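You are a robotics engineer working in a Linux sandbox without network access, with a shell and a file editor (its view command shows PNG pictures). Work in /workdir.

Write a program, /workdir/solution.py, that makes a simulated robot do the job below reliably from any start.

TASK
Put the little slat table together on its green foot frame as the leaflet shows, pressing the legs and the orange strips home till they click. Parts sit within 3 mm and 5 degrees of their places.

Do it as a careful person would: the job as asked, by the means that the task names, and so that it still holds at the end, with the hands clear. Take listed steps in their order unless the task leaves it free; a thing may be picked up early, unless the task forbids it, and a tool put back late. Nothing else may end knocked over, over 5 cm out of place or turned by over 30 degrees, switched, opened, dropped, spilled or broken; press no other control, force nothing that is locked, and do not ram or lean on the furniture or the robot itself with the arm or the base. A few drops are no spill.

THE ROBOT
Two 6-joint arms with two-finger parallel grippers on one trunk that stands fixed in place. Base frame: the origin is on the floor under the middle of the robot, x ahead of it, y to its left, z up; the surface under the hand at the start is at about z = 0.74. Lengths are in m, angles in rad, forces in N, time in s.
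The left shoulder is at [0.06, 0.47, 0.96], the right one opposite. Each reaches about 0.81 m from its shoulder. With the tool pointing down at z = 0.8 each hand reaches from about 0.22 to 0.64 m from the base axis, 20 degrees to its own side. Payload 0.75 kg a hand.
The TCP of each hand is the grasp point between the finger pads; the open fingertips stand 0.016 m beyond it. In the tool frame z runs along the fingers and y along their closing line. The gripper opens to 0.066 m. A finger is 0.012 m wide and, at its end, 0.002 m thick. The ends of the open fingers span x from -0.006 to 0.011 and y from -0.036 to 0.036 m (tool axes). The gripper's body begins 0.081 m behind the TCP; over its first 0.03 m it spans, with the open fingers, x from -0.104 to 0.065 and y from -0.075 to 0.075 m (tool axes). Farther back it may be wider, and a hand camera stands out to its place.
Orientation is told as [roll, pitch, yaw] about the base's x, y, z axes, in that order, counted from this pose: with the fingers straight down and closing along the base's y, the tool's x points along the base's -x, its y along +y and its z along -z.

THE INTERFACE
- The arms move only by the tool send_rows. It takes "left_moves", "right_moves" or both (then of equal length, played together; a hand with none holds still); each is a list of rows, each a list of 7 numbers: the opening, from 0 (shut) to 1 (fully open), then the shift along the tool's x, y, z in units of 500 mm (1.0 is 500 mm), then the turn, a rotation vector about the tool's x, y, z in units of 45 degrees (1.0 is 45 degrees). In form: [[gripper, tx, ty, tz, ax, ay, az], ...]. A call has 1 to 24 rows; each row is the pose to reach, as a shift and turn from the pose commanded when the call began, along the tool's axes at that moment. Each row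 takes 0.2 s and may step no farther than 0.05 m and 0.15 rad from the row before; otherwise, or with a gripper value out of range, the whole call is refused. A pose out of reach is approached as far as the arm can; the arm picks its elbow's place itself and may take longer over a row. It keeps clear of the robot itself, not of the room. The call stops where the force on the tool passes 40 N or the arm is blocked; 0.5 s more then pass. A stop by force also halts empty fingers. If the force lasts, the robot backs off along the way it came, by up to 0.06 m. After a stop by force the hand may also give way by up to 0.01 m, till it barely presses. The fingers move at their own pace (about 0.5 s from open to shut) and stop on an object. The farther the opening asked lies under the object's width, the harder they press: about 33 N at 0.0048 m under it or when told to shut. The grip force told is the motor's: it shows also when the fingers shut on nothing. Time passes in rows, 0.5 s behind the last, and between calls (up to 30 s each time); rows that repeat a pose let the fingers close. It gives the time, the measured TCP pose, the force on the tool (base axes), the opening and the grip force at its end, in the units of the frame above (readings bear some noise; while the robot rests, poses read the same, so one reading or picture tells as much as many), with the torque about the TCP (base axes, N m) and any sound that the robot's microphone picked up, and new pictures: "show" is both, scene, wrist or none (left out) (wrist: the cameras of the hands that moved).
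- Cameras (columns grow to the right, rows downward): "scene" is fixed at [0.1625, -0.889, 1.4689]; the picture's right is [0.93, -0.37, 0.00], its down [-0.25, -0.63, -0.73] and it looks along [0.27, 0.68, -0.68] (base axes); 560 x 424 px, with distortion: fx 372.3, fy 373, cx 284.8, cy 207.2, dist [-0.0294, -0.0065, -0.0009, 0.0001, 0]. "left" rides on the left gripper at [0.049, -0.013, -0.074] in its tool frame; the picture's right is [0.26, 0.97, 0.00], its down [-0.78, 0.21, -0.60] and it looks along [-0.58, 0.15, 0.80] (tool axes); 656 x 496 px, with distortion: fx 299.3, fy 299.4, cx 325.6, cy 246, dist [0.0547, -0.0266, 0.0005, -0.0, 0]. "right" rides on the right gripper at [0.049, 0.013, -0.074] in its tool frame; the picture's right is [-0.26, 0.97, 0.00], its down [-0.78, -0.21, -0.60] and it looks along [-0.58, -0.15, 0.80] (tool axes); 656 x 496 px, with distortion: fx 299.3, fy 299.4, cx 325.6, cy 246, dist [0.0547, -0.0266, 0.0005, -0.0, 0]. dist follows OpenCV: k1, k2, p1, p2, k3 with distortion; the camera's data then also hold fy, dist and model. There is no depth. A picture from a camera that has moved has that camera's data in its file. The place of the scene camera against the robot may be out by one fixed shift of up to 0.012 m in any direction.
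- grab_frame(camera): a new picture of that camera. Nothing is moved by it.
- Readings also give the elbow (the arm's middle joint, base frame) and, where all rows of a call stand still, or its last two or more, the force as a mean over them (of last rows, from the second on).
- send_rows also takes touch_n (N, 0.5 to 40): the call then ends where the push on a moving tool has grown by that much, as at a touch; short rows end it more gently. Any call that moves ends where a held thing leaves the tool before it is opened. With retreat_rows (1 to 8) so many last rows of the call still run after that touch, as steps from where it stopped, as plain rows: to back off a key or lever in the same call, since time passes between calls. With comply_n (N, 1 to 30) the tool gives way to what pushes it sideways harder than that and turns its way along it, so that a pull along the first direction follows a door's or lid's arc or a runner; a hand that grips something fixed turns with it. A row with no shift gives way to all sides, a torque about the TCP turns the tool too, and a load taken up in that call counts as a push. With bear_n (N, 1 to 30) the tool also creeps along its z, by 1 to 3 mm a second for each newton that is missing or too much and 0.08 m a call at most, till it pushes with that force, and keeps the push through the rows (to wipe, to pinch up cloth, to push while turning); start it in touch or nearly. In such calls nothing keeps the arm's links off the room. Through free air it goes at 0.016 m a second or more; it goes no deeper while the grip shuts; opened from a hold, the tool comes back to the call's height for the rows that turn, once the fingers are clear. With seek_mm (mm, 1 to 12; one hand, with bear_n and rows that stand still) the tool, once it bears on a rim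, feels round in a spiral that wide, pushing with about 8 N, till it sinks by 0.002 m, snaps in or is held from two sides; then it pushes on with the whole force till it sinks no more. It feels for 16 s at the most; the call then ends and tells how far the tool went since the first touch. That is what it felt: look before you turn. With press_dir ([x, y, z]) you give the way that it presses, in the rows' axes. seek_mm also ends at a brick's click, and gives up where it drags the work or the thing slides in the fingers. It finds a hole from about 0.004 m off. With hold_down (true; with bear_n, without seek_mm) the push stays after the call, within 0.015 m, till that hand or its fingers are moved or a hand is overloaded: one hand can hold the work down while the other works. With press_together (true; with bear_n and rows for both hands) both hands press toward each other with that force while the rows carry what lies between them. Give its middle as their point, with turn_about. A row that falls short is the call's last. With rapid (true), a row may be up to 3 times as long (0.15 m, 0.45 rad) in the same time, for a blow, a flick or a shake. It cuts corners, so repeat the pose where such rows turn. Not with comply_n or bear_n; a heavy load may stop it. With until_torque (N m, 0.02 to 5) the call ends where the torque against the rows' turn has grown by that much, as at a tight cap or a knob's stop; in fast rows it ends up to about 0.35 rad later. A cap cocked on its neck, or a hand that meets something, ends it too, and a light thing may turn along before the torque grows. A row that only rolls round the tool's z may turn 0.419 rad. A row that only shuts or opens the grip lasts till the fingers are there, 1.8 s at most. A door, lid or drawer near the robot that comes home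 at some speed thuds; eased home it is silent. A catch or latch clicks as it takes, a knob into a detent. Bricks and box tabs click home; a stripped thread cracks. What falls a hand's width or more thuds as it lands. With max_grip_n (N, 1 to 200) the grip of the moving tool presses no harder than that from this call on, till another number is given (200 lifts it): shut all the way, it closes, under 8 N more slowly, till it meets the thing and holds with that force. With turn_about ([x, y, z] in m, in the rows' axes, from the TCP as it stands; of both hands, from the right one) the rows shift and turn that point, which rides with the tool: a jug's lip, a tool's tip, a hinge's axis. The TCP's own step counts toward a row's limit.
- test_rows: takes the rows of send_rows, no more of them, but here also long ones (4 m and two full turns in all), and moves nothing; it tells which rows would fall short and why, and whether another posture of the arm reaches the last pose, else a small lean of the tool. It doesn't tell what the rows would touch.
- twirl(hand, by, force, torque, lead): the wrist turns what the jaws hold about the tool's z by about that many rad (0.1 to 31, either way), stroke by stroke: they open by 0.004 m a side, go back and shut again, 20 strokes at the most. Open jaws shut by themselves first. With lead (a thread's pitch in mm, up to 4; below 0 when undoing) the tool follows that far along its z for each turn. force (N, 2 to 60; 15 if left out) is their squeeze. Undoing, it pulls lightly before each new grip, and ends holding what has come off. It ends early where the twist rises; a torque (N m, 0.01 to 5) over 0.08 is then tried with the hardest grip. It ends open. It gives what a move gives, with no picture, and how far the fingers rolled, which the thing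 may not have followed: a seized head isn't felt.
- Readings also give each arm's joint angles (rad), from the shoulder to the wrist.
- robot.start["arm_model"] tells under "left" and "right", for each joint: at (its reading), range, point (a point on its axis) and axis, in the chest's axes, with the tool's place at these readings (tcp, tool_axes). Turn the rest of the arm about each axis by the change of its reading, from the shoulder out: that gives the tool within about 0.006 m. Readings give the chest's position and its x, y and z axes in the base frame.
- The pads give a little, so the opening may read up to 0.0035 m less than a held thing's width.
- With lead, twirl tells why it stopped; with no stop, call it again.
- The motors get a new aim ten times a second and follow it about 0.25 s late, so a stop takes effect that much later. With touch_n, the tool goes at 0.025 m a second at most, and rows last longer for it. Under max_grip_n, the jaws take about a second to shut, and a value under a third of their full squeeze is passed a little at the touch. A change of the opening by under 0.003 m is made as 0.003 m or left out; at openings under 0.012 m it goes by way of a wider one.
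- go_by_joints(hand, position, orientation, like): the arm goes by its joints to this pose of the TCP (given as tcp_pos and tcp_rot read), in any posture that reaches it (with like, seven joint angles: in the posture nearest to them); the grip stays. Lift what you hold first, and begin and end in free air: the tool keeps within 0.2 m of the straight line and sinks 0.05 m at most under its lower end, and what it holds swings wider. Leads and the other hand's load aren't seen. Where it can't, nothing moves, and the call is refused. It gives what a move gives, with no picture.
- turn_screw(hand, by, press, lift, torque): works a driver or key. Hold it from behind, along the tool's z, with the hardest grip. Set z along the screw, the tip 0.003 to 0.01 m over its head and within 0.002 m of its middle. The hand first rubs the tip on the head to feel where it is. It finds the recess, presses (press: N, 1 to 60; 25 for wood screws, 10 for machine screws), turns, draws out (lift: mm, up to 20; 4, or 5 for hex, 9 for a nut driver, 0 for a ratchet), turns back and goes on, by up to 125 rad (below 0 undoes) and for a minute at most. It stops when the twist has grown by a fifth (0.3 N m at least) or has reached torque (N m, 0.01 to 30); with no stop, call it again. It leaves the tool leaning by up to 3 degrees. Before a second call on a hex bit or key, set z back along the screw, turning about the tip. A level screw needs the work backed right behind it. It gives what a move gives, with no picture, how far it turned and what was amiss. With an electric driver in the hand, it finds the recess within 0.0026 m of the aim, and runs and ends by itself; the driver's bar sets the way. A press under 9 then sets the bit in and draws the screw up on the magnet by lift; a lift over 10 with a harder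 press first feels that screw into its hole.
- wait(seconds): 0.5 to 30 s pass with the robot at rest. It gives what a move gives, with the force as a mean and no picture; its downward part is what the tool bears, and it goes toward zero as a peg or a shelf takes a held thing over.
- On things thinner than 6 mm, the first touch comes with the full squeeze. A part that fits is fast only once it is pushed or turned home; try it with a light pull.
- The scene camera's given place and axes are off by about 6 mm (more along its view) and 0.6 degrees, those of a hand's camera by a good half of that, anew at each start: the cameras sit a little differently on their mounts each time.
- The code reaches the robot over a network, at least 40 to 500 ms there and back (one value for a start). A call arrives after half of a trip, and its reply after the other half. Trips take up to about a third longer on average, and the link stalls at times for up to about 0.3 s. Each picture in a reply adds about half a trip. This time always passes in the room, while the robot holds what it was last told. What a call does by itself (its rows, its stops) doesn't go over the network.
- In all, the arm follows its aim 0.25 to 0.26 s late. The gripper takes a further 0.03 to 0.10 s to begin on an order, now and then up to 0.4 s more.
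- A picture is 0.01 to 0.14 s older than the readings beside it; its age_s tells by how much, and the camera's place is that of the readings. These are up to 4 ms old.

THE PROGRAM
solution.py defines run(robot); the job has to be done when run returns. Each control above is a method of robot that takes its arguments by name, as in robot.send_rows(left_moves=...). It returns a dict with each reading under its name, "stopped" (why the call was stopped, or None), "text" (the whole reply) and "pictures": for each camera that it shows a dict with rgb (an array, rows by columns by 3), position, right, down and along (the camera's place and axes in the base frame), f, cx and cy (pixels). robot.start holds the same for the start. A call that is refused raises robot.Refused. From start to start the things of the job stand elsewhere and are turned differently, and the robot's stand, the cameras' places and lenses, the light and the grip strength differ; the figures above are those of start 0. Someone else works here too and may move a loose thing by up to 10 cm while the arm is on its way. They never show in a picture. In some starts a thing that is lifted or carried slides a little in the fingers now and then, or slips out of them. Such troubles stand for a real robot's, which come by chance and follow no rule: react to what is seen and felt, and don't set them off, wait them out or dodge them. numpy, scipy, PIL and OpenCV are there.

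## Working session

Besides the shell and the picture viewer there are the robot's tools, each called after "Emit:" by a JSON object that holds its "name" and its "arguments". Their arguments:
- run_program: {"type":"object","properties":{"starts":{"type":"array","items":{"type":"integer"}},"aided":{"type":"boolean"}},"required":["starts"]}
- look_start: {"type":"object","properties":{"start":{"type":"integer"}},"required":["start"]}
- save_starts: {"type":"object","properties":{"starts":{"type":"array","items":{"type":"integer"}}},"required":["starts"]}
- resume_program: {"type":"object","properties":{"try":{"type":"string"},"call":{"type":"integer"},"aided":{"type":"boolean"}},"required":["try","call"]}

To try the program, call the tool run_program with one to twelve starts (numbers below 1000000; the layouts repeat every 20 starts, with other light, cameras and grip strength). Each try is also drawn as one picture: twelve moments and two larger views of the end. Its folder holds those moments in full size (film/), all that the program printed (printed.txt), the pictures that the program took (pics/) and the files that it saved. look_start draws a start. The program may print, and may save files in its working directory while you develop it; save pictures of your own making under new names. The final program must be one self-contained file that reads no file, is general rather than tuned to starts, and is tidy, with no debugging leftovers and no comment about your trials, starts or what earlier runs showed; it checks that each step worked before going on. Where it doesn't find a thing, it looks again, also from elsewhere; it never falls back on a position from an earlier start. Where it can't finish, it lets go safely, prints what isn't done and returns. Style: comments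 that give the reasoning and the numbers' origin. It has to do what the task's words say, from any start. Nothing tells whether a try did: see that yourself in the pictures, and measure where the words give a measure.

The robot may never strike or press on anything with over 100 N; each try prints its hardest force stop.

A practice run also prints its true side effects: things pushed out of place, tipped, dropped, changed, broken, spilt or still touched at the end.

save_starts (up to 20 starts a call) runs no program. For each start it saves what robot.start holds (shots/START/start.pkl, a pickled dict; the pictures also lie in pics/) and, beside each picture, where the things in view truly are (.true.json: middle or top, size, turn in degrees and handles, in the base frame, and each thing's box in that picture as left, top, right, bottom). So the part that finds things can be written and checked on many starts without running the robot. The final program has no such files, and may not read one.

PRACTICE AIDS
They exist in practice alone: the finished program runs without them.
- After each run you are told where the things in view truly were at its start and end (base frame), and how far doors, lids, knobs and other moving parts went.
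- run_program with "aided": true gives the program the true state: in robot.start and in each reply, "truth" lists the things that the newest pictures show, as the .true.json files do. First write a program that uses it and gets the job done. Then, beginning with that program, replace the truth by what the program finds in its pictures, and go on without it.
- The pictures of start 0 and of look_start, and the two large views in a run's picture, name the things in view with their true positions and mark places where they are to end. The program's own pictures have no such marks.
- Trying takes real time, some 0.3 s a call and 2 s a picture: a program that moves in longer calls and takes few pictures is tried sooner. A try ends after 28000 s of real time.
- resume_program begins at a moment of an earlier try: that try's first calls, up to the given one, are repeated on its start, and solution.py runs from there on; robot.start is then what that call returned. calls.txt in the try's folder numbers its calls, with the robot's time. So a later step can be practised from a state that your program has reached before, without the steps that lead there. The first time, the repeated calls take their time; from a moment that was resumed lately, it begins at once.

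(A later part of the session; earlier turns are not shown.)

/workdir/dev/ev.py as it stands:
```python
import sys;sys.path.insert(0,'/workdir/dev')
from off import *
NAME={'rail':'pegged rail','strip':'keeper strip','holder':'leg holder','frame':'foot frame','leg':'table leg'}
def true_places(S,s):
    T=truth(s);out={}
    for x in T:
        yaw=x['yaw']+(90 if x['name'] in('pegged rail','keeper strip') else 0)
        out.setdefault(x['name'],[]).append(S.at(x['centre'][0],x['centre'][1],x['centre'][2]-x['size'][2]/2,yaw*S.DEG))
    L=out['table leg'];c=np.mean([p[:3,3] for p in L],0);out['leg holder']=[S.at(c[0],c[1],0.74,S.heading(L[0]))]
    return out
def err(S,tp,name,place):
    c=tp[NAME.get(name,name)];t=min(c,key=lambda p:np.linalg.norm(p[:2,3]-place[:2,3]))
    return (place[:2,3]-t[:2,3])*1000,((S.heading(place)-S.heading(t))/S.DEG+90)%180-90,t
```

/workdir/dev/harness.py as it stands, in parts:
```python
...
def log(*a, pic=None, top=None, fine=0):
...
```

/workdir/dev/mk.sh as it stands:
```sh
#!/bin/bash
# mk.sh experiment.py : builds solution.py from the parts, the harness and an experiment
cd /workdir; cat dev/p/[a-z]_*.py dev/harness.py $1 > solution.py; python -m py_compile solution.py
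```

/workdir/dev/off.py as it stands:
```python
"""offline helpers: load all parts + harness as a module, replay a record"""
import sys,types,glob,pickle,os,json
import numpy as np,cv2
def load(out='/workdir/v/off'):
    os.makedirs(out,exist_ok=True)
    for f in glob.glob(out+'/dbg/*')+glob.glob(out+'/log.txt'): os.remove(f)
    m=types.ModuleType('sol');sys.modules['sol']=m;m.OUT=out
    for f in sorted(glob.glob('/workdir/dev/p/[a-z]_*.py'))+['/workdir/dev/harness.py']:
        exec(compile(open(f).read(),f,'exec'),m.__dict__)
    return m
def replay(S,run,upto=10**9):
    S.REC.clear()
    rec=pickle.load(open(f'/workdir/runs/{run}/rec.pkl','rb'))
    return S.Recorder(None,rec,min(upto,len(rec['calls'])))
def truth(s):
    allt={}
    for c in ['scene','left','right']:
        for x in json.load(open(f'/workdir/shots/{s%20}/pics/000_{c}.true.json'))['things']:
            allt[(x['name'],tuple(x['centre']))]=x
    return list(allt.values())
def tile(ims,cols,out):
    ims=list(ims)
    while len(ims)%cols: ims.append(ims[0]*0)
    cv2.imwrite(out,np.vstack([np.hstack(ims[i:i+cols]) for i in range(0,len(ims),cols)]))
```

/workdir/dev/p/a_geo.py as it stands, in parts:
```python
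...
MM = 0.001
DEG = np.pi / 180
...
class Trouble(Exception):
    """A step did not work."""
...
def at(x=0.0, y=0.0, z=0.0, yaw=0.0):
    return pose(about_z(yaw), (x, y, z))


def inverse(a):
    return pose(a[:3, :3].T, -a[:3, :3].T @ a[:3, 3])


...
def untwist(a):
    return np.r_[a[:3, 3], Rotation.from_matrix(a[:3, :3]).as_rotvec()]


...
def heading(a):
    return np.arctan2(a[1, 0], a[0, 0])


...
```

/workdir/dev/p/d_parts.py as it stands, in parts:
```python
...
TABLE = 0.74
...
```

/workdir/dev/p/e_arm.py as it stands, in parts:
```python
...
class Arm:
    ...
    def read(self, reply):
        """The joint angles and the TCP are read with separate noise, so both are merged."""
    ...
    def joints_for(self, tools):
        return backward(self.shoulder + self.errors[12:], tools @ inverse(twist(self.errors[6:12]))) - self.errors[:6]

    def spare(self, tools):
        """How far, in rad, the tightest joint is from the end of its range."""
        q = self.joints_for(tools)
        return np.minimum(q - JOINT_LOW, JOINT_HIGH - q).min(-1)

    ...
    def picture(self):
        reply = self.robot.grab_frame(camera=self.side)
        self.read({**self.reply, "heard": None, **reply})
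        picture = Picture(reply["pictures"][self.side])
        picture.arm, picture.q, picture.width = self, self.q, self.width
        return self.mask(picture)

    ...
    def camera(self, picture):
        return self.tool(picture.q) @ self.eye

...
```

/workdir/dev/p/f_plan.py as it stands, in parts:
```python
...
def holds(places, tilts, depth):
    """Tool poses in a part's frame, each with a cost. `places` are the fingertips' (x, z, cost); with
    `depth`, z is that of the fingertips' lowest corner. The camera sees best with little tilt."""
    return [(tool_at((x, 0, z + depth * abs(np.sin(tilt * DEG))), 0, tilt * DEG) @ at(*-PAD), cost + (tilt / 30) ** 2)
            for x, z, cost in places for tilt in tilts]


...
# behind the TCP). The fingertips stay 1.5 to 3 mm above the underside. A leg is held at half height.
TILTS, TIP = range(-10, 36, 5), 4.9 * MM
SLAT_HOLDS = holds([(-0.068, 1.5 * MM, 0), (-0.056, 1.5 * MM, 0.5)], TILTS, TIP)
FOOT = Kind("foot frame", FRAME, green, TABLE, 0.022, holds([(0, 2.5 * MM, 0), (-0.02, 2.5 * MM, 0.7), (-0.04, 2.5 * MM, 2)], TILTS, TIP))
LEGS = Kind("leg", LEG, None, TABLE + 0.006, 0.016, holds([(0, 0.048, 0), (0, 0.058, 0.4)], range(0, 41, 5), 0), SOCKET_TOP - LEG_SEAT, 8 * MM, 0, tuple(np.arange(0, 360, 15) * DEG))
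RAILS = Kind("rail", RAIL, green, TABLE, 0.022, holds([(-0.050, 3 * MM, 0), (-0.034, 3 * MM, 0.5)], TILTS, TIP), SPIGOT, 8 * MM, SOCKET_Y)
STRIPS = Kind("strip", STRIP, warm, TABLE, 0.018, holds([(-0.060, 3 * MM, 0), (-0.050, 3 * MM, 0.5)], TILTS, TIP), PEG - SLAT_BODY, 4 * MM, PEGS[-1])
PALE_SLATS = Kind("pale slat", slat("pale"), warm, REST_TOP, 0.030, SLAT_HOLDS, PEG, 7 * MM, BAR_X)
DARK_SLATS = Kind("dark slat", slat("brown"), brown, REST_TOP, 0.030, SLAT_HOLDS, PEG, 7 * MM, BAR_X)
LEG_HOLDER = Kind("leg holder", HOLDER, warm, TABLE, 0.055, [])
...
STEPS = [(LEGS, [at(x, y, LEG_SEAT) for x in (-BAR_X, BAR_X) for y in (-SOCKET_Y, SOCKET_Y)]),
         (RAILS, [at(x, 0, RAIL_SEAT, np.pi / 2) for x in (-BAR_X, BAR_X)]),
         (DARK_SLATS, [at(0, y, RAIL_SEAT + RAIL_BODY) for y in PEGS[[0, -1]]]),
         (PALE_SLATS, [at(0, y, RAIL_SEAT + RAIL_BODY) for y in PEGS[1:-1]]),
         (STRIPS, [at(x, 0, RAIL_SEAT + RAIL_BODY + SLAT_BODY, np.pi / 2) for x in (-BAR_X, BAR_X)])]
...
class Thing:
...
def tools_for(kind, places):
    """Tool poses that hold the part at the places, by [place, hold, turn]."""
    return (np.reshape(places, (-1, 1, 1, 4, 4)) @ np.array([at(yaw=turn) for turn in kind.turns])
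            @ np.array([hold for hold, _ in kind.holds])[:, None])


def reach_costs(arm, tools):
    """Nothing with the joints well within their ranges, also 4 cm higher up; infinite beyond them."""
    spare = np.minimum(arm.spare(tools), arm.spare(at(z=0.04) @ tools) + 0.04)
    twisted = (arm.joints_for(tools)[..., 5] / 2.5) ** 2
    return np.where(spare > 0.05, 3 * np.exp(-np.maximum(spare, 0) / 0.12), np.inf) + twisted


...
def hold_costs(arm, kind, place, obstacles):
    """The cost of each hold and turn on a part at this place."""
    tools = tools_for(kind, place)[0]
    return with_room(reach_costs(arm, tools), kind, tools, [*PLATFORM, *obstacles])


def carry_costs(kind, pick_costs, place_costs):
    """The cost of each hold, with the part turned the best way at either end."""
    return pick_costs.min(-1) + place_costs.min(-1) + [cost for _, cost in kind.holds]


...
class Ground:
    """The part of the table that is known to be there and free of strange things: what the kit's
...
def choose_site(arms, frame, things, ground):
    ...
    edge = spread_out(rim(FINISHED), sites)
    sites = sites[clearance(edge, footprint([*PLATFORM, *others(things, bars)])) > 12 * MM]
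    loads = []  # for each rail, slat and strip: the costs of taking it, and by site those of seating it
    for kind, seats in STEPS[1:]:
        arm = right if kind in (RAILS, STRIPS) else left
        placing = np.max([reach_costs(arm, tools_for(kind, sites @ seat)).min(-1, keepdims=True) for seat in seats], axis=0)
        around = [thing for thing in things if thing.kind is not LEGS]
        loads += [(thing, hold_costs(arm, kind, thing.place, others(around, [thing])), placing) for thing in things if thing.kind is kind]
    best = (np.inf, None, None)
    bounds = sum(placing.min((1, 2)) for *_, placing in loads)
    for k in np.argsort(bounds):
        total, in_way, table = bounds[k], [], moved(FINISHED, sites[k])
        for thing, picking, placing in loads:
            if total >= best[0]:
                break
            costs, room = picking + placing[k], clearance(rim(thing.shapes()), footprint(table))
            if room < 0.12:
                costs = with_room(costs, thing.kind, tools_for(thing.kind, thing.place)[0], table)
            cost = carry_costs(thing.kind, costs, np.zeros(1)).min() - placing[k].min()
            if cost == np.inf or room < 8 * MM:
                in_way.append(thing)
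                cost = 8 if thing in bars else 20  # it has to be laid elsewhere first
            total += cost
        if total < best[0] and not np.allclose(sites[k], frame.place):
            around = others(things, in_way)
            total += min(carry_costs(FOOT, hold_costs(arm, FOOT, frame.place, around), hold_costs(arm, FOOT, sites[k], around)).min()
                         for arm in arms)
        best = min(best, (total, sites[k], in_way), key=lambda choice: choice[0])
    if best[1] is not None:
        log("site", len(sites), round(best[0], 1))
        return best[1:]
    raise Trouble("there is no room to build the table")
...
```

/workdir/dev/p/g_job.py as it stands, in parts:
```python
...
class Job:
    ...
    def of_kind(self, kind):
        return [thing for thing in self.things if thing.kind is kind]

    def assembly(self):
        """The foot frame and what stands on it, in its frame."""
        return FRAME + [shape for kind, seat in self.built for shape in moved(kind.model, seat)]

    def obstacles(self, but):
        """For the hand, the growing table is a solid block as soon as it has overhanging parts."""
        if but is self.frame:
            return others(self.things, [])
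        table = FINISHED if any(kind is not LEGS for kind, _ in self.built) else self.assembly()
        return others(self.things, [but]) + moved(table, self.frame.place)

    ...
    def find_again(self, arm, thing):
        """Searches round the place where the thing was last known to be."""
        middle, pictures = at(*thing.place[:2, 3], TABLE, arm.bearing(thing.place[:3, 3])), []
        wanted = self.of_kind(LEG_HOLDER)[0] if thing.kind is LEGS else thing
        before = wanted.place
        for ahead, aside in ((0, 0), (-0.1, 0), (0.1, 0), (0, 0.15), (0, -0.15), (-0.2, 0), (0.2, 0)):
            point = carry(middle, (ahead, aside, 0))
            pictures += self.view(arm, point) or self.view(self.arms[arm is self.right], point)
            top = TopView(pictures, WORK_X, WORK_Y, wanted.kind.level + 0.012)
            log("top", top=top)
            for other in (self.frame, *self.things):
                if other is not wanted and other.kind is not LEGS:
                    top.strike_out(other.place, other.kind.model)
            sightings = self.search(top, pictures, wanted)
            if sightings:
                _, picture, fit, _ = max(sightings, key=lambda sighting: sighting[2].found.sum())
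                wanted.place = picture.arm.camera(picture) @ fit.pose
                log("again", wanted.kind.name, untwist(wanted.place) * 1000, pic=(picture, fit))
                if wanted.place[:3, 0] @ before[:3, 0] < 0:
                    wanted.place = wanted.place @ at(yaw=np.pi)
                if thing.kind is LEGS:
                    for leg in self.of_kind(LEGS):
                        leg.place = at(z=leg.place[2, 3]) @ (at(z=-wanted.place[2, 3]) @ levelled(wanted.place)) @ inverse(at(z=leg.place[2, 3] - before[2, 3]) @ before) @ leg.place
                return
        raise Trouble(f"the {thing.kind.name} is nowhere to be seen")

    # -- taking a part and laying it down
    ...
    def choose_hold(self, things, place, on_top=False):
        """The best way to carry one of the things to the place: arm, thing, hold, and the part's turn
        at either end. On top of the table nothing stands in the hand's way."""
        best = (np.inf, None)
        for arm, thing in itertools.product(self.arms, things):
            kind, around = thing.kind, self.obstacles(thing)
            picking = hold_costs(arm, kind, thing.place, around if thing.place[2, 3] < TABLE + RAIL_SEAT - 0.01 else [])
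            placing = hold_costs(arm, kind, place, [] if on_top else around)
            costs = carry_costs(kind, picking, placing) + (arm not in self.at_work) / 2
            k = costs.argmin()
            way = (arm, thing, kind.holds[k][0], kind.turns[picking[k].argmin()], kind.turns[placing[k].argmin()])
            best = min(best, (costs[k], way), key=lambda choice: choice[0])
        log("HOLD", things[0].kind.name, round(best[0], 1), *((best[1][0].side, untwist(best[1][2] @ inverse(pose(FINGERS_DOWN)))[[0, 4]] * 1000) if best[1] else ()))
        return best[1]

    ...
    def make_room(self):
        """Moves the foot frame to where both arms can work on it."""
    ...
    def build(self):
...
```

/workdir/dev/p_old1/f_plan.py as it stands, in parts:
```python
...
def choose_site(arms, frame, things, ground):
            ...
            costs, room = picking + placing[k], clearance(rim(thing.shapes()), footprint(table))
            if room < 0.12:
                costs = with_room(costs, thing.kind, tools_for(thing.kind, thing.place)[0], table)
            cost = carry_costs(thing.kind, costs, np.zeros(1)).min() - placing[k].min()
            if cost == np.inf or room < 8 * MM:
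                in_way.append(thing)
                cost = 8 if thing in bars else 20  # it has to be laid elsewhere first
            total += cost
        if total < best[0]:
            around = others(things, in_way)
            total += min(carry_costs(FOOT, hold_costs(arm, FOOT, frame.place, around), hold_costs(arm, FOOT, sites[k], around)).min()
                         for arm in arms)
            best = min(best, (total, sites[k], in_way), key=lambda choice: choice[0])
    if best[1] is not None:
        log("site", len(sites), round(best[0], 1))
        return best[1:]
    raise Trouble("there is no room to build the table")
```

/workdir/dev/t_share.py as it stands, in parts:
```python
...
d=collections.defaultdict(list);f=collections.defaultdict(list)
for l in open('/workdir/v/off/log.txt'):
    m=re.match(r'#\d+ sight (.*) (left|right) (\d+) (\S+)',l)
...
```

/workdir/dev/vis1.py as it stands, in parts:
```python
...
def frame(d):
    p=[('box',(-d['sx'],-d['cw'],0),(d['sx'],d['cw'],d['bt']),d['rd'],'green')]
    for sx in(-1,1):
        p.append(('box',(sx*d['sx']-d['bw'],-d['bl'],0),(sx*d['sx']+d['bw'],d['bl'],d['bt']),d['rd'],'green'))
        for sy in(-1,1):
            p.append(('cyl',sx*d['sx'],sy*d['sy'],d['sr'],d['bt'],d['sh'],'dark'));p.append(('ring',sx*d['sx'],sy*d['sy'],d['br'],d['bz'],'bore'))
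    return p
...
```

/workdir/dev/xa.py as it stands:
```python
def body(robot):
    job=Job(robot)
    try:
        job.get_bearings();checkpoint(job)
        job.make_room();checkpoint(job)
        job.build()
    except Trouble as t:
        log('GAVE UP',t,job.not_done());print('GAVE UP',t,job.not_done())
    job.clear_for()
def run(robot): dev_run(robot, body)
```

```bash
cd /workdir; python - <<'E'
s=open('/workdir/dev/p/g_job.py').read()
a=s.index("                _, picture, fit, _ = max(sightings");b=s.index("                return\n        raise Trouble(f\"the {thing.kind.name} is nowhere")
s=s[:a]+'''                _, picture, fit, _ = max(sightings, key=lambda sighting: sighting[2].found.sum())
                place = picture.arm.camera(picture) @ fit.pose
                log("again", wanted.kind.name, untwist(place) * 1000, pic=(picture, fit))
                if np.hypot(*place[2, :2]) < 0.05:  # it lies level, on its rest or on the table
                    level = min((TABLE, wanted.kind.level), key=lambda z: abs(z - place[2, 3]))
                    place = at(*place[:2, 3], level, heading(place))
                wanted.place = place @ at(yaw=np.pi * (place[:3, 0] @ before[:3, 0] < 0))
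                for leg in self.of_kind(LEGS) if thing.kind is LEGS else ():
                    leg.place = wanted.place @ inverse(before) @ leg.place
'''+s[b:]
open('/workdir/dev/p/g_job.py','w').write(s)
E
cat > dev/t_plan.py <<'E'
import sys,time;sys.path.insert(0,'/workdir/dev')
from ev import *
S=load('/workdir/v/off'+sys.argv[1]);r=replay(S,'011_start100');DEG=S.DEG;at=S.at
K={'pegged rail':S.RAILS,'keeper strip':S.STRIPS,'pale slat':S.PALE_SLATS,'dark slat':S.DARK_SLATS,'table leg':S.LEGS,'leg holder':S.LEG_HOLDER}
S.log=lambda *a,**k:None
for s in range(int(sys.argv[1]),20,2):
    job=S.Job(r)
    tp=true_places(S,s);job.things=things=[S.Thing(K[n],p) for n in K for p in tp[n]];job.frame=frame=S.Thing(S.FOOT,tp['foot frame'][0]);t=time.time();job.ground=S.Ground([frame,*things])
    msg=[];costs=[]
    def shift(thing,choose):
        p=choose();w=job.choose_hold([thing],p);msg.append(f'{thing.kind.name}->{p[:2,3]*1000} {w and w[0].side[0]}');thing.place=p
    job.shift=shift
    def mount(kind,seat):
        S.log=lambda *a,**k:costs.append(f'{a[2]}{a[3][0] if len(a)>3 else ""}') if a[0]=='HOLD' else None
        w=job.choose_hold(job.of_kind(kind),frame.place@seat,kind is not S.LEGS)
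        if w is None: msg.append('NO HOLD '+kind.name);job.things.remove(job.of_kind(kind)[0])
        else: job.things.remove(w[1]);job.at_work=[w[0]]
        job.built.append((kind,seat));S.log=lambda *a,**k:None
    job.mount=mount;S.checkpoint=lambda j:None
    try: job.make_room();job.build()
    except S.Trouble as e: msg.append(str(e))
    print(s,round(S.heading(frame.place)/DEG),msg,' '.join(costs),'%.0fs'%(time.time()-t),flush=True)
E
export OMP_NUM_THREADS=1; (python dev/t_plan.py 0 > /tmp/a0 2>&1 &  python dev/t_plan.py 1 > /tmp/a1 2>&1; wait); sort -n /tmp/a0 /tmp/a1
```

```text
0 130 ['strip->[410.0 -385.0] r', 'foot frame->[380.0 -74.0] r'] 0.6r 0.3r 0.3r 0.4r 0.2r 1.2r 1.2l 0.5l 0.4l 0.4l 0.3l 1.9l 0.7r 1.1r 12s
1 140 ['foot frame->[428.0 82.0] l', 'NO HOLD leg', 'NO HOLD leg'] inf inf 0.7r 0.5r 1.3r 1.4r 0.9l 0.4l 0.2l 0.4l 0.2l 0.5l 1.7r 1.0r 8s
2 130 ['foot frame->[440.0 -2.0] l'] 2.6r 1.7r 0.4r 0.3r 1.4r 0.5r 1.0l 0.6l 0.5l 0.6l 0.4l 1.2l 2.2r 0.7r 9s
3 150 ['foot frame->[368.0 10.0] l'] 1.5r 1.4r 0.2r 0.1r 0.6r 2.0r 1.1l 0.5l 0.3l 0.4l 0.2l 0.9l 1.5r 1.2r 9s
4 120 ['foot frame->[488.0 -86.0] r'] 1.7r 1.0r 0.5r 0.4r 0.2r 3.2r 2.2l 1.8l 1.6l 1.5l 2.6l 3.9l 0.9r 0.7r 5s
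5 160 ['foot frame->[344.0 10.0] r'] 1.5r 0.9r 0.2r 0.2r 1.0r 1.6r 1.2l 0.7l 0.4l 0.4l 0.2l 1.8l 1.0r 1.2r 11s
6 110 ['foot frame->[344.0 -74.0] r'] 0.7r 0.1r 0.3r 0.1r 1.6r 1.6r 1.1l 0.5l 0.4l 0.4l 0.3l 1.6l 0.8r 0.4r 9s
7 120 ['strip->[515.0 -550.0] r', 'foot frame->[380.0 -98.0] r'] 0.6r 0.3r 0.2r 0.1r 0.5r 1.4r 1.3l 1.0l 0.8l 0.6l 0.8l 1.5l 0.7r 0.9r 10s
8 160 ['foot frame->[368.0 22.0] r'] 2.0r 1.2r 0.3r 0.2r 0.6r 0.7r 1.2l 0.6l 0.4l 0.4l 0.3l 1.2l 1.1r 0.3r 17s
9 150 ['foot frame->[380.0 10.0] l'] 1.7r 1.5r 0.2r 0.1r 1.5r 1.5r 1.9l 1.0l 1.0l 0.9l 1.0l 1.2l 1.0r 1.2r 8s
10 140 ['foot frame->[452.0 22.0] l'] 3.2r 3.0r 0.5r 0.4r 0.6r 1.2r 0.9l 1.0l 0.2l 0.2l 0.1l 2.8l 1.2r 1.3r 6s
11 150 ['strip->[470.0 -220.0] r', 'foot frame->[476.0 -2.0] l'] 3.8r 2.2r 0.7r 0.9r 0.9r 0.5r 1.3l 0.3l 0.5l 0.4l 0.2l 0.5l 1.2r 0.4r 6s
12 150 ['foot frame->[416.0 22.0] l'] 2.6r 2.0r 0.3r 0.2r 0.6r 0.5r 1.1l 0.6l 0.3l 0.5l 0.2l 0.9l 1.2r 0.6r 10s
13 100 ['foot frame->[320.0 -38.0] r'] 0.9r 0.4r 0.2r 0.1r 1.3r 1.1r 1.4l 0.6l 0.6l 0.4l 0.7l 1.3l 2.2r 1.9r 12s
14 150 ['strip->[380.0 -160.0] r', 'foot frame->[356.0 70.0] l'] 2.7r 2.6r 0.4r 0.2r 0.3r 2.2r 1.0l 0.6l 0.2l 0.4l 0.2l 1.3l 1.0r 1.2r 13s
15 130 ['foot frame->[428.0 -2.0] l'] 2.5r 1.6r 0.4r 0.1r 0.8r 1.5r 1.2l 0.8l 0.6l 0.5l 1.0l 2.7l 2.0r 1.4r 8s
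16 110 ['rail->[440.0 -385.0] r', 'foot frame->[332.0 -62.0] r'] 0.6r 0.3r 0.3r 0.6r 0.3r 0.5r 1.2l 0.7l 0.4l 0.5l 0.4l 2.0l 0.9r 3.1r 9s
17 140 ['foot frame->[404.0 -38.0] r'] 1.1r 1.0r 0.2r 0.2r 1.0r 1.2r 1.3l 0.4l 0.5l 0.5l 0.3l 0.6l 0.9r 1.4r 12s
18 -99 ['the strip cannot be brought within reach']  2s
19 160 ['foot frame->[344.0 70.0] l'] 2.8r 2.2r 0.4r 0.3r 1.3r 1.2r 1.4l 0.9l 0.8l 0.7l 0.9l 1.6l 1.7r 0.8r 9s
```

```bash
cd /workdir; cat > /tmp/d18.py <<'E'
import sys,time;sys.path.insert(0,'/workdir/dev')
from ev import *
S=load('/workdir/v/off0');r=replay(S,'011_start100');DEG=S.DEG;at=S.at
K={'pegged rail':S.RAILS,'keeper strip':S.STRIPS,'pale slat':S.PALE_SLATS,'dark slat':S.DARK_SLATS,'table leg':S.LEGS,'leg holder':S.LEG_HOLDER}
job=S.Job(r)
for s in range(20):
  tp=true_places(S,s);job.things=things=[S.Thing(K[n],p) for n in K for p in tp[n]];job.frame=frame=S.Thing(S.FOOT,tp['foot frame'][0])
  for t in things:
    if t.kind in (S.STRIPS,S.RAILS):
        c=S.hold_costs(job.right,t.kind,t.place,job.obstacles(t))
        if c.min()>1.3:
            print(s,t.kind.name,t.place[:2,3]*1000,S.heading(t.place)/DEG,'min',c.min().round(1),'n',np.isfinite(c).sum())
            if s==18:
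                tools=S.tools_for(t.kind,t.place)[0];print(job.right.spare(tools).T*100);print(S.reach_costs(job.right,tools).T);print(c.T)
                print(job.right.joints_for(tools[0])*100)
E
python /tmp/d18.py
```

```text
7 strip [640.0 -429.0] -60.99999999999999 min 1.7 n 5
9 strip [291.0 -217.0] -4.0 min 1.4 n 17
13 strip [278.0 -317.0] -1.0 min 1.4 n 20
13 strip [267.0 -499.0] -104.0 min 1.6 n 19
15 strip [281.0 -384.0] -23.0 min 1.3 n 18
18 rail [279.0 -360.0] 2.0 min 1.4 n 11
[[21.5 15.6 6.0 -3.9 -10.8 -8.1 -10.5 -14.2 -17.1 -18.9 26.8 19.7 8.7 -1.6 -9.7 -9.4 -6.5 -10.6 -14.4 -16.3]
 [-0.6 10.8 20.1 13.5 9.1 6.0 3.8 2.1 0.8 -0.2 -3.0 8.0 19.5 14.8 10.0 6.6 4.1 2.3 0.9 -0.2]]
[[0.5 0.8 1.9 inf inf inf inf inf inf inf 0.3 0.6 1.5 inf inf inf inf inf inf inf]
 [inf 2.4 1.8 2.3 2.7 3.2 inf inf inf inf inf 2.6 1.8 2.2 2.6 3.1 inf inf inf inf]]
[[inf inf inf inf inf inf inf inf inf inf 1.4 inf inf inf inf inf inf inf inf inf]
 [inf 2.5 1.8 2.3 2.8 3.2 inf inf inf inf inf 3.3 2.0 2.2 2.6 3.1 inf inf inf inf]]
[[48.2 24.6 253.5 15.1 52.4 31.0]
 [45.0 27.3 247.4 -29.4 24.4 -244.6]]
18 strip [261.0 -495.0] -7.0 min inf n 0
[[2.7 -3.7 -10.1 -18.1 -53.5 -53.8 -53.8 -53.8 -53.7 -53.3 6.2 -0.3 -6.7 -15.9 -53.3 -53.8 -53.8 -53.8 -53.8 -53.6]
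 [-15.9 -16.0 -16.0 -16.1 -16.1 -16.1 -16.1 -16.1 -16.1 -16.1 -15.8 -16.0 -16.0 -16.1 -16.1 -16.1 -16.1 -16.1 -16.1 -16.1]]
[[inf inf inf inf inf inf inf inf inf inf 1.8 inf inf inf inf inf inf inf inf inf]
 [inf inf inf inf inf inf inf inf inf inf inf inf inf inf inf inf inf inf inf inf]]
[[inf inf inf inf inf inf inf inf inf inf inf inf inf inf inf inf inf inf inf inf]
 [inf inf inf inf inf inf inf inf inf inf inf inf inf inf inf inf inf inf inf inf]]
[[-12.4 16.4 272.3 -0.1 42.9 -0.1]
 [-12.4 22.2 258.8 0.2 15.7 313.9]]
```

```bash
cd /workdir; python - <<'E'
s=open('/workdir/dev/p/f_plan.py').read()
s=s.replace("holds([(-0.050, 3 * MM, 0), (-0.034, 3 * MM, 0.5)], TILTS, TIP)","holds([(-0.050, 3 * MM, 0), (-0.034, 3 * MM, 0.5), (0, 3 * MM, DETOUR)], TILTS, TIP)")
s=s.replace("holds([(-0.060, 3 * MM, 0), (-0.050, 3 * MM, 0.5)], TILTS, TIP)","holds([(-0.060, 3 * MM, 0), (-0.050, 3 * MM, 0.5), (0, 3 * MM, DETOUR)], TILTS, TIP)")
s=s.replace("TILTS, TIP = range(-10, 36, 5), 4.9 * MM\n","TILTS, TIP = range(-10, 36, 5), 4.9 * MM\nDETOUR = 9  # the cost of laying a part elsewhere first; a hold in the middle serves only for that\n")
s=s.replace('''            if cost == np.inf or room < 8 * MM:
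                in_way.append(thing)
                cost = 8 if thing in bars else 20  # it has to be laid elsewhere first
''','''            if cost > DETOUR - 1 or room < 8 * MM:
                in_way.append(thing)
                cost = DETOUR if thing in bars else 3 * DETOUR
''')
s=s.replace('''        if total < best[0] and not np.allclose''','''        if total < best[0]:
            sockets = reach_costs(right, tools_for(LEGS, sites[k] @ np.array(STEPS[0][1])))
            total += carry_costs(LEGS, from_holder, sockets).min(-1).sum()
        if total < best[0] and not np.allclose''')
s=s.replace('''    best = (np.inf, None, None)
    bounds = sum''','''    from_holder = np.max([reach_costs(right, tools_for(LEGS, thing.place)[0]).min(-1, keepdims=True) for thing in things if thing.kind is LEGS], axis=0)
    best = (np.inf, None, None)
    bounds = sum''')
open('/workdir/dev/p/f_plan.py','w').write(s)
s=open('/workdir/dev/p/g_job.py').read()
s=s.replace('''        best = (np.inf, None)
        for arm, thing in itertools.product(self.arms, things):''','''        best = (DETOUR if on_top and things[0].kind in (RAILS, STRIPS) else np.inf, None)
        for arm, thing in itertools.product(self.arms, things):''')
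open('/workdir/dev/p/g_job.py','w').write(s)
E
export OMP_NUM_THREADS=1; (python dev/t_plan.py 0 > /tmp/a0 2>&1 &  python dev/t_plan.py 1 > /tmp/a1 2>&1; wait); sort -n /tmp/a0 /tmp/a1; dev/mk.sh dev/xa.py
```

```text
                         ~~~~~~~~~^^
                ~~~~~~^^^
    log("HOLD", things[0].kind.name, round(best[0], 1), *((best[1][0].side, untwist(best[1][2] @ inverse(pose(FINGERS_DOWN)))[[0, 4]] * 1000) if best[1] else ()))
    self.mount(kind, seat)
    try: job.make_room();job.build()
    w=job.choose_hold(job.of_kind(kind),frame.place@seat,kind is not S.LEGS)
    ~~~~~~~~~~^^^^^^^^^^^^
  File "/workdir/dev/p/g_job.py", line 252, in choose_hold
  File "/workdir/dev/p/g_job.py", line 457, in build
  File "/workdir/dev/t_plan.py", line 15, in mount
  File "/workdir/dev/t_plan.py", line 20, in <module>
0 130 ['strip->[410.0 -385.0] r', 'foot frame->[380.0 -74.0] r'] 0.6r 0.3r 0.3r 0.4r 0.2r 1.2r 1.2l 0.5l 0.4l 0.4l 0.3l 1.9l 0.7r 1.1r 14s
IndexError: list index out of range
Traceback (most recent call last):
1 150 ['rail->[410.0 -265.0] r', 'foot frame->[392.0 22.0] l'] 2.0r 1.6r 0.7r 1.4r 0.4r 0.3r 1.1l 0.4l 0.3l 0.3l 0.4l 0.2l 1.1r 0.9r 12s
2 130 ['foot frame->[440.0 -2.0] l'] 2.6r 1.7r 0.4r 0.3r 1.4r 0.5r 1.0l 0.6l 0.5l 0.6l 0.4l 1.2l 2.2r 0.7r 11s
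3 150 ['foot frame->[368.0 -2.0] l'] 1.3r 1.1r 0.2r 0.3r 0.5r 1.9r 1.2l 0.4l 0.3l 0.4l 0.3l 0.6l 1.4r 1.2r 10s
4 120 ['foot frame->[488.0 -86.0] r'] 1.7r 1.0r 0.5r 0.4r 0.2r 3.2r 2.2l 1.8l 1.6l 1.5l 2.6l 3.9l 0.9r 0.7r 6s
5 150 ['foot frame->[344.0 -2.0] r'] 1.0r 1.0r 0.2r 0.2r 0.7r 2.5r 1.1l 0.7l 0.3l 0.4l 0.2l 1.3l 0.8r 1.2r 12s
6 110 ['foot frame->[344.0 -74.0] r'] 0.7r 0.1r 0.3r 0.1r 1.6r 1.6r 1.1l 0.5l 0.4l 0.4l 0.3l 1.6l 0.8r 0.4r 9s
7 120 ['strip->[515.0 -550.0] r', 'foot frame->[380.0 -98.0] r'] 0.6r 0.3r 0.2r 0.1r 0.5r 1.4r 1.3l 1.0l 0.8l 0.6l 0.8l 1.5l 0.7r 0.9r 11s
8 160 ['foot frame->[368.0 22.0] r'] 2.0r 1.2r 0.3r 0.2r 0.6r 0.7r 1.2l 0.6l 0.4l 0.4l 0.3l 1.2l 1.1r 0.3r 19s
9 160 ['foot frame->[344.0 22.0] l'] 1.6r 1.2r 0.2r 0.2r 1.2r 1.3r 1.7l 1.0l 0.9l 0.8l 1.0l 2.9l 1.0r 1.1r 9s
10 140 ['foot frame->[452.0 22.0] l'] 3.2r 3.0r 0.5r 0.4r 0.6r 1.2r 0.9l 1.0l 0.2l 0.2l 0.1l 2.8l 1.2r 1.3r 7s
11 150 ['strip->[470.0 -220.0] r', 'foot frame->[476.0 -2.0] l'] 3.8r 2.2r 0.7r 0.9r 0.9r 0.5r 1.3l 0.3l 0.5l 0.4l 0.2l 0.5l 1.2r 0.4r 7s
12 150 ['foot frame->[416.0 10.0] l'] 2.3r 1.7r 0.3r 0.2r 0.5r 0.4r 1.3l 0.3l 0.4l 0.5l 0.3l 0.6l 1.1r 0.5r 12s
13 110 ['foot frame->[332.0 -50.0] r'] 0.8r 0.4r 0.2r 0.1r 1.2r 1.1r 1.2l 0.7l 0.6l 0.4l 0.8l 1.4l 2.1r 1.8r 13s
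14 170 ['strip->[380.0 -175.0] r', 'foot frame->[332.0 46.0] l'] 2.3r 1.3r 0.3r 0.3r 0.4r 1.4r 1.0l 0.5l 0.4l 0.5l 0.3l 0.4l 0.9r 0.5r 14s
15 130 ['foot frame->[428.0 -2.0] l'] 2.5r 1.6r 0.4r 0.1r 0.8r 1.5r 1.2l 0.8l 0.6l 0.5l 1.0l 2.7l 2.0r 1.4r 8s
16 110 ['rail->[440.0 -385.0] r', 'foot frame->[332.0 -62.0] r'] 0.6r 0.3r 0.3r 0.6r 0.3r 0.5r 1.2l 0.7l 0.4l 0.5l 0.4l 2.0l 0.9r 3.1r 10s
17 140 ['foot frame->[392.0 -38.0] r'] 1.0r 0.8r 0.2r 0.2r 1.0r 1.2r 1.3l 0.4l 0.5l 0.5l 0.3l 1.0l 0.8r 1.4r 12s
19 160 ['foot frame->[344.0 58.0] l'] 2.5r 1.8r 0.3r 0.3r 0.9r 2.1r 1.2l 0.9l 0.8l 0.7l 0.9l 1.3l 1.7r 0.7r 11s
```

Emit:
{"name": "run_program", "arguments": {"starts": [101,118,200,204,210,213], "aided": true}}

```text
start 101: the program ran to its end; ended at 735 s after 529 calls; force stops 0; side effects: none; picture: runs/019_start101/film.png
truly, at the start (base frame, m): foot frame middle [0.398, 0.109, 0.757], turned 109.0 degrees; pegged rail middle [0.368, -0.08, 0.754], turned -100.0 degrees; pegged rail middle [0.372, -0.224, 0.754], turned -84.0 degrees; dark slat middle [0.387, 0.499, 0.756], turned -6.0 degrees; pale slat middle [0.392, 0.549, 0.756], turned -6.0 degrees; pale slat middle [0.382, 0.449, 0.756], turned -6.0 degrees; pale slat middle [0.376, 0.399, 0.756], turned -6.0 degrees; pale slat middle [0.365, 0.3, 0.756], turned -6.0 degrees; dark slat middle [0.371, 0.35, 0.756], turned -6.0 degrees; table leg middle [0.587, -0.094, 0.797], turned -100.0 degrees; table leg middle [0.578, -0.143, 0.797], turned -100.0 degrees; table leg middle [0.569, -0.192, 0.797], turned -100.0 degrees; table leg middle [0.56, -0.242, 0.797], turned -100.0 degrees; keeper strip middle [0.384, -0.169, 0.746], turned -90.0 degrees; keeper strip middle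 [0.419, -0.402, 0.746], turned -6.0 degrees; slat rest middle [0.379, 0.424, 0.746], turned -96.0 degrees
truly, at the end (base frame, m): foot frame middle [0.391, 0.022, 0.757], turned 150.0 degrees; pegged rail middle [0.474, -0.026, 0.856], turned -30.0 degrees; pegged rail middle [0.31, 0.07, 0.856], turned -30.0 degrees; dark slat middle [0.35, -0.052, 0.861], turned -30.0 degrees; pale slat middle [0.366, -0.022, 0.861], turned -31.0 degrees; pale slat middle [0.417, 0.066, 0.861], turned -30.0 degrees; pale slat middle [0.4, 0.037, 0.861], turned -30.0 degrees; pale slat middle [0.384, 0.007, 0.861], turned -30.0 degrees; dark slat middle [0.434, 0.096, 0.861], turned -30.0 degrees; table leg middle [0.343, 0.129, 0.803], turned -70.0 degrees; table leg middle [0.507, 0.034, 0.803], turned -122.0 degrees; keeper strip middle [0.31, 0.07, 0.871], turned -30.0 degrees; keeper strip middle [0.474, -0.026, 0.871], turned -30.0 degrees; slat rest middle [0.379, 0.424, 0.746], turned -96.0 degrees

start 118: the program ran to its end; ended at 826 s after 577 calls; force stops 0; side effects: none; picture: runs/019_start118/film.png
truly, at the start (base frame, m): foot frame middle [0.382, -0.126, 0.757], turned -99.0 degrees; pegged rail middle [0.279, -0.36, 0.754], turned -88.0 degrees; pegged rail middle [0.304, -0.433, 0.754], turned -90.0 degrees; dark slat middle [0.409, 0.275, 0.756], turned -13.0 degrees; pale slat middle [0.42, 0.324, 0.756], turned -13.0 degrees; pale slat middle [0.397, 0.227, 0.756], turned -13.0 degrees; pale slat middle [0.386, 0.178, 0.756], turned -13.0 degrees; pale slat middle [0.363, 0.081, 0.756], turned -13.0 degrees; dark slat middle [0.374, 0.129, 0.756], turned -13.0 degrees; table leg middle [0.478, -0.306, 0.797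], turned -85.0 degrees; table leg middle [0.482, -0.356, 0.797], turned -85.0 degrees; table leg middle [0.486, -0.406, 0.797], turned -85.0 degrees; table leg middle [0.49, -0.456, 0.797], turned -85.0 degrees; keeper strip middle [0.314, -0.56, 0.746], turned 80.0 degrees; keeper strip middle [0.261, -0.495, 0.746], turned -97.0 degrees; slat rest middle [0.392, 0.202, 0.746], turned -103.0 degrees
truly, at the end (base frame, m): foot frame middle [0.335, -0.119, 0.757], turned -71.0 degrees; pegged rail middle [0.367, -0.208, 0.856], turned -71.0 degrees; pegged rail middle [0.305, -0.029, 0.856], turned -71.0 degrees; dark slat middle [0.255, -0.146, 0.861], turned -71.0 degrees; pale slat middle [0.289, -0.136, 0.861], turned -71.0 degrees; pale slat middle [0.352, -0.112, 0.861], turned -71.0 degrees; pale slat middle [0.385, -0.102, 0.861], turned -71.0 degrees; pale slat middle [0.321, -0.125, 0.861], turned -71.0 degrees; dark slat middle [0.416, -0.091, 0.861], turned -71.0 degrees; table leg middle [0.302, -0.231, 0.803], turned -54.0 degrees; table leg middle [0.24, -0.051, 0.803], turned -44.0 degrees; table leg middle [0.431, -0.186, 0.803], turned -103.0 degrees; keeper strip middle [0.367, -0.208, 0.871], turned 109.0 degrees; keeper strip middle [0.305, -0.029, 0.871], turned -70.0 degrees; leg holder middle [0.482, -0.381, 0.753], turned -85.0 degrees; slat rest middle [0.392, 0.202, 0.746], turned -103.0 degrees

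start 200: the program ran to its end; ended at 768 s after 570 calls; force stops 0; side effects: none; picture: runs/019_start200/film.png
truly, at the start (base frame, m): foot frame middle [0.511, -0.075, 0.757], turned 13.0 degrees; pegged rail middle [0.389, -0.305, 0.754], turned -111.0 degrees; pegged rail middle [0.454, -0.521, 0.754], turned -73.0 degrees; dark slat middle [0.516, 0.328, 0.756], turned -2.0 degrees; pale slat middle [0.518, 0.378, 0.756], turned -2.0 degrees; pale slat middle [0.515, 0.278, 0.756], turned -2.0 degrees; pale slat middle [0.513, 0.228, 0.756], turned -2.0 degrees; pale slat middle [0.51, 0.128, 0.756], turned -2.0 degrees; dark slat middle [0.511, 0.178, 0.756], turned -2.0 degrees; table leg middle [0.607, -0.28, 0.797], turned -112.0 degrees; table leg middle [0.588, -0.327, 0.797], turned -112.0 degrees; table leg middle [0.57, -0.373, 0.797], turned -112.0 degrees; table leg middle [0.551, -0.419, 0.797], turned -112.0 degrees; keeper strip middle [0.297, -0.061, 0.746], turned 26.0 degrees; keeper strip middle [0.296, -0.527, 0.746], turned -7.0 degrees; slat rest middle [0.514, 0.253, 0.746], turned -92.0 degrees
truly, at the end (base frame, m): foot frame middle [0.374, -0.079, 0.757], turned 118.0 degrees; pegged rail middle [0.418, -0.163, 0.856], turned 118.0 degrees; pegged rail middle [0.329, 0.005, 0.856], turned -62.0 degrees; dark slat middle [0.449, -0.039, 0.861], turned -62.0 degrees; pale slat middle [0.419, -0.055, 0.861], turned -61.0 degrees; pale slat middle [0.389, -0.071, 0.861], turned -62.0 degrees; pale slat middle [0.328, -0.104, 0.861], turned -62.0 degrees; pale slat middle [0.359, -0.087, 0.861], turned -62.0 degrees; dark slat middle [0.298, -0.119, 0.861], turned -62.0 degrees; table leg middle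 [0.359, -0.195, 0.803], turned -93.0 degrees; table leg middle [0.269, -0.028, 0.803], turned -76.0 degrees; table leg middle [0.478, -0.131, 0.803], turned -92.0 degrees; keeper strip middle [0.329, 0.005, 0.871], turned -62.0 degrees; keeper strip middle [0.418, -0.163, 0.871], turned 118.0 degrees; leg holder middle [0.575, -0.35, 0.753], turned -112.0 degrees; slat rest middle [0.514, 0.253, 0.746], turned -92.0 degrees

start 204: the program ran to its end; ended at 740 s after 533 calls; force stops 1, the hardest at 42 N; side effects: none; picture: runs/019_start204/film.png
truly, at the start (base frame, m): foot frame middle [0.469, -0.09, 0.757], turned -92.0 degrees; pegged rail middle [0.42, -0.258, 0.754], turned -90.0 degrees; pegged rail middle [0.557, -0.565, 0.754], turned 85.0 degrees; dark slat middle [0.414, 0.287, 0.756], turned 11.0 degrees; pale slat middle [0.404, 0.336, 0.756], turned 11.0 degrees; pale slat middle [0.424, 0.237, 0.756], turned 11.0 degrees; pale slat middle [0.433, 0.188, 0.756], turned 11.0 degrees; pale slat middle [0.453, 0.09, 0.756], turned 11.0 degrees; dark slat middle [0.443, 0.139, 0.756], turned 11.0 degrees; table leg middle [0.625, -0.303, 0.797], turned -86.0 degrees; table leg middle [0.629, -0.353, 0.797], turned -86.0 degrees; table leg middle [0.633, -0.402, 0.797], turned -86.0 degrees; table leg middle [0.637, -0.452, 0.797], turned -86.0 degrees; keeper strip middle [0.477, -0.356, 0.746], turned -114.0 degrees; keeper strip middle [0.451, -0.447, 0.746], turned -99.0 degrees; slat rest middle [0.428, 0.213, 0.746], turned -79.0 degrees
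truly, at the end (base frame, m): foot frame middle [0.437, -0.124, 0.757], turned -60.0 degrees; pegged rail middle [0.39, -0.042, 0.856], turned -60.0 degrees; pegged rail middle [0.485, -0.206, 0.856], turned 120.0 degrees; dark slat middle [0.364, -0.166, 0.861], turned -60.0 degrees; pale slat middle [0.393, -0.15, 0.861], turned 120.0 degrees; pale slat middle [0.453, -0.115, 0.861], turned -60.0 degrees; pale slat middle [0.482, -0.098, 0.861], turned -60.0 degrees; pale slat middle [0.422, -0.132, 0.861], turned -60.0 degrees; dark slat middle [0.51, -0.081, 0.861], turned -60.0 degrees; table leg middle [0.426, -0.24, 0.803], turned -73.0 degrees; table leg middle [0.448, -0.008, 0.803], turned -45.0 degrees; table leg middle [0.543, -0.172, 0.803], turned -60.0 degrees; keeper strip middle [0.485, -0.206, 0.871], turned 120.0 degrees; keeper strip middle [0.39, -0.042, 0.871], turned -60.0 degrees; slat rest middle [0.428, 0.213, 0.746], turned -79.0 degrees; leg holder middle [0.627, -0.378, 0.753], turned -85.0 degrees

start 210: the program ran to its end; ended at 603 s after 493 calls; force stops 0; side effects: none; picture: runs/019_start210/film.png
truly, at the start (base frame, m): foot frame middle [0.481, 0.019, 0.757], turned -100.0 degrees; pegged rail middle [0.398, -0.156, 0.754], turned -89.0 degrees; pegged rail middle [0.416, -0.504, 0.754], turned 102.0 degrees; dark slat middle [0.52, 0.398, 0.756], turned -15.0 degrees; pale slat middle [0.533, 0.446, 0.756], turned -15.0 degrees; pale slat middle [0.507, 0.35, 0.756], turned -15.0 degrees; pale slat middle [0.494, 0.301, 0.756], turned -15.0 degrees; pale slat middle [0.467, 0.205, 0.756], turned -15.0 degrees; dark slat middle [0.48, 0.253, 0.756], turned -15.0 degrees; table leg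 middle [0.568, -0.211, 0.797], turned -76.0 degrees; table leg middle [0.58, -0.26, 0.797], turned -76.0 degrees; table leg middle [0.592, -0.308, 0.797], turned -76.0 degrees; table leg middle [0.604, -0.357, 0.797], turned -76.0 degrees; keeper strip middle [0.415, -0.27, 0.746], turned -63.0 degrees; keeper strip middle [0.407, -0.4, 0.746], turned -64.0 degrees; slat rest middle [0.5, 0.325, 0.746], turned -105.0 degrees
truly, at the end (base frame, m): foot frame middle [0.45, 0.011, 0.757], turned -31.0 degrees; pegged rail middle [0.532, -0.037, 0.856], turned -31.0 degrees; pegged rail middle [0.369, 0.06, 0.856], turned 149.0 degrees; dark slat middle [0.407, -0.061, 0.861], turned -31.0 degrees; pale slat middle [0.424, -0.033, 0.861], turned -31.0 degrees; pale slat middle [0.459, 0.027, 0.861], turned -31.0 degrees; pale slat middle [0.442, -0.004, 0.861], turned -31.0 degrees; pale slat middle [0.477, 0.055, 0.861], turned -31.0 degrees; dark slat middle [0.494, 0.085, 0.861], turned -31.0 degrees; table leg middle [0.403, 0.118, 0.803], turned 2.0 degrees; keeper strip middle [0.532, -0.037, 0.871], turned -31.0 degrees; keeper strip middle [0.369, 0.06, 0.871], turned -31.0 degrees; slat rest middle [0.5, 0.325, 0.746], turned -105.0 degrees; leg holder middle [0.583, -0.285, 0.753], turned -76.0 degrees

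start 213: the program ran to its end; ended at 688 s after 521 calls; force stops 0; side effects: none; picture: runs/019_start213/film.png
truly, at the start (base frame, m): foot frame middle [0.339, -0.071, 0.757], turned -13.0 degrees; pegged rail middle [0.32, -0.249, 0.754], turned -100.0 degrees; pegged rail middle [0.299, -0.368, 0.754], turned -89.0 degrees; dark slat middle [0.345, 0.351, 0.756], turned 14.0 degrees; pale slat middle [0.333, 0.399, 0.756], turned 14.0 degrees; pale slat middle [0.357, 0.302, 0.756], turned 14.0 degrees; pale slat middle [0.369, 0.254, 0.756], turned 14.0 degrees; pale slat middle [0.393, 0.157, 0.756], turned 14.0 degrees; dark slat middle [0.381, 0.205, 0.756], turned 14.0 degrees; table leg middle [0.527, -0.29, 0.797], turned -91.0 degrees; table leg middle [0.527, -0.34, 0.797], turned -91.0 degrees; table leg middle [0.526, -0.39, 0.797], turned -91.0 degrees; table leg middle [0.526, -0.44, 0.797], turned -91.0 degrees; keeper strip middle [0.278, -0.317, 0.746], turned -91.0 degrees; keeper strip middle [0.267, -0.499, 0.746], turned 166.0 degrees; leg holder middle [0.526, -0.365, 0.753], turned -91.0 degrees
truly, at the end (base frame, m): foot frame middle [0.327, -0.053, 0.757], turned 110.0 degrees; pegged rail middle [0.36, -0.142, 0.856], turned 110.0 degrees; pegged rail middle [0.295, 0.036, 0.856], turned -70.0 degrees; dark slat middle [0.248, -0.082, 0.861], turned -70.0 degrees; pale slat middle [0.311, -0.058, 0.861], turned -70.0 degrees; pale slat middle [0.344, -0.046, 0.861], turned -70.0 degrees; pale slat middle [0.376, -0.035, 0.861], turned -70.0 degrees; pale slat middle [0.28, -0.071, 0.861], turned 110.0 degrees; dark slat middle [0.408, -0.023, 0.861], turned -70.0 degrees; table leg middle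 [0.295, -0.166, 0.803], turned -55.0 degrees; table leg middle [0.23, 0.013, 0.803], turned -40.0 degrees; keeper strip middle [0.295, 0.036, 0.871], turned 110.0 degrees; keeper strip middle [0.36, -0.142, 0.871], turned -70.0 degrees; slat rest middle [0.363, 0.278, 0.746], turned -76.0 degrees; leg holder middle [0.524, -0.366, 0.753], turned -91.0 degrees
```

```bash
cd /workdir; for d in runs/019_*; do echo == $d; grep -E "TROUBLE|GAVE|STOPPED|Error|END|SITE|again" $d/log.txt | cut -c1-200; grep -c "SOUND.*snap" $d/log.txt; done
```

```text
== runs/019_start101
#37 SITE [398.6 108.1] 108.68475562349842 [392.0 22.0] 150.0 ['rail'] 
#529 END 748 
6
== runs/019_start118
#35 SITE [387.6 -119.8] 81.3134928529487 [344.0 -110.0] 110.0 ['strip'] 
#369 STOPPED stopped in row 5 (left hand): the held thing left the tool; the commanded pose is now the measured one 
#369 TROUBLE the left arm stopped: stopped in row 5 (left hand): the held thing left the tool; the commanded pose is now the measured one 
#375 again pale slat [382.5 184.0 753.6 26.1 26.1 2928.3] [083]
#388 STOPPED stopped in row 4 (left hand): the held thing left the tool; the commanded pose is now the measured one 
#388 TROUBLE the left arm stopped: stopped in row 4 (left hand): the held thing left the tool; the commanded pose is now the measured one 
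#394 again pale slat [382.7 184.3 753.4 15.2 26.2 2935.9] [087]
#577 END 814 
6
== runs/019_start200
#35 SITE [504.3 -73.2] 12.959626078714527 [368.0 -74.0] 119.99999999999999 ['strip'] 
#428 TROUBLE the pale slat is not where it was 
#432 again pale slat [501.3 229.1 753.0 12.7 -1.0 2617.2] [121]
#453 STOPPED stopped in row 4 (left hand): the held thing left the tool; the commanded pose is now the measured one 
#453 TROUBLE the left arm stopped: stopped in row 4 (left hand): the held thing left the tool; the commanded pose is now the measured one 
#459 again pale slat [497.5 238.6 752.9 1.8 -21.1 2578.7] [125]
#570 END 794 
6
== runs/019_start204
#35 SITE [470.6 -87.7] 88.67985701350118 [440.0 -122.0] 119.99999999999999 ['rail'] 
#449 STOPPED stopped in row 1 (right hand): the force on the tool passed its limit at 42 N (the readings are from after the stop); the commanded pose is now the measured one 
#449 TROUBLE the right arm stopped: stopped in row 1 (right hand): the force on the tool passed its limit at 42 N (the readings are from after the stop); the commanded pose is now the measured one 
#455 again strip [361.2 -443.0 743.3 -0.3 -3.8 2974.9] [122]
#533 END 769 
7
== runs/019_start210
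#35 SITE [481.6 16.5] 79.98824939523524 [452.0 10.0] 150.0 [] 
#493 END 656 
6
== runs/019_start213
#35 SITE [345.9 -70.3] 166.80985422585755 [332.0 -50.0] 110.0 [] 
#67 TROUBLE the leg is not where it was 
#71 again leg holder [533.0 -365.0 741.6 -1.8 -1.4 1559.1] [008]
#521 END 713 
7
```

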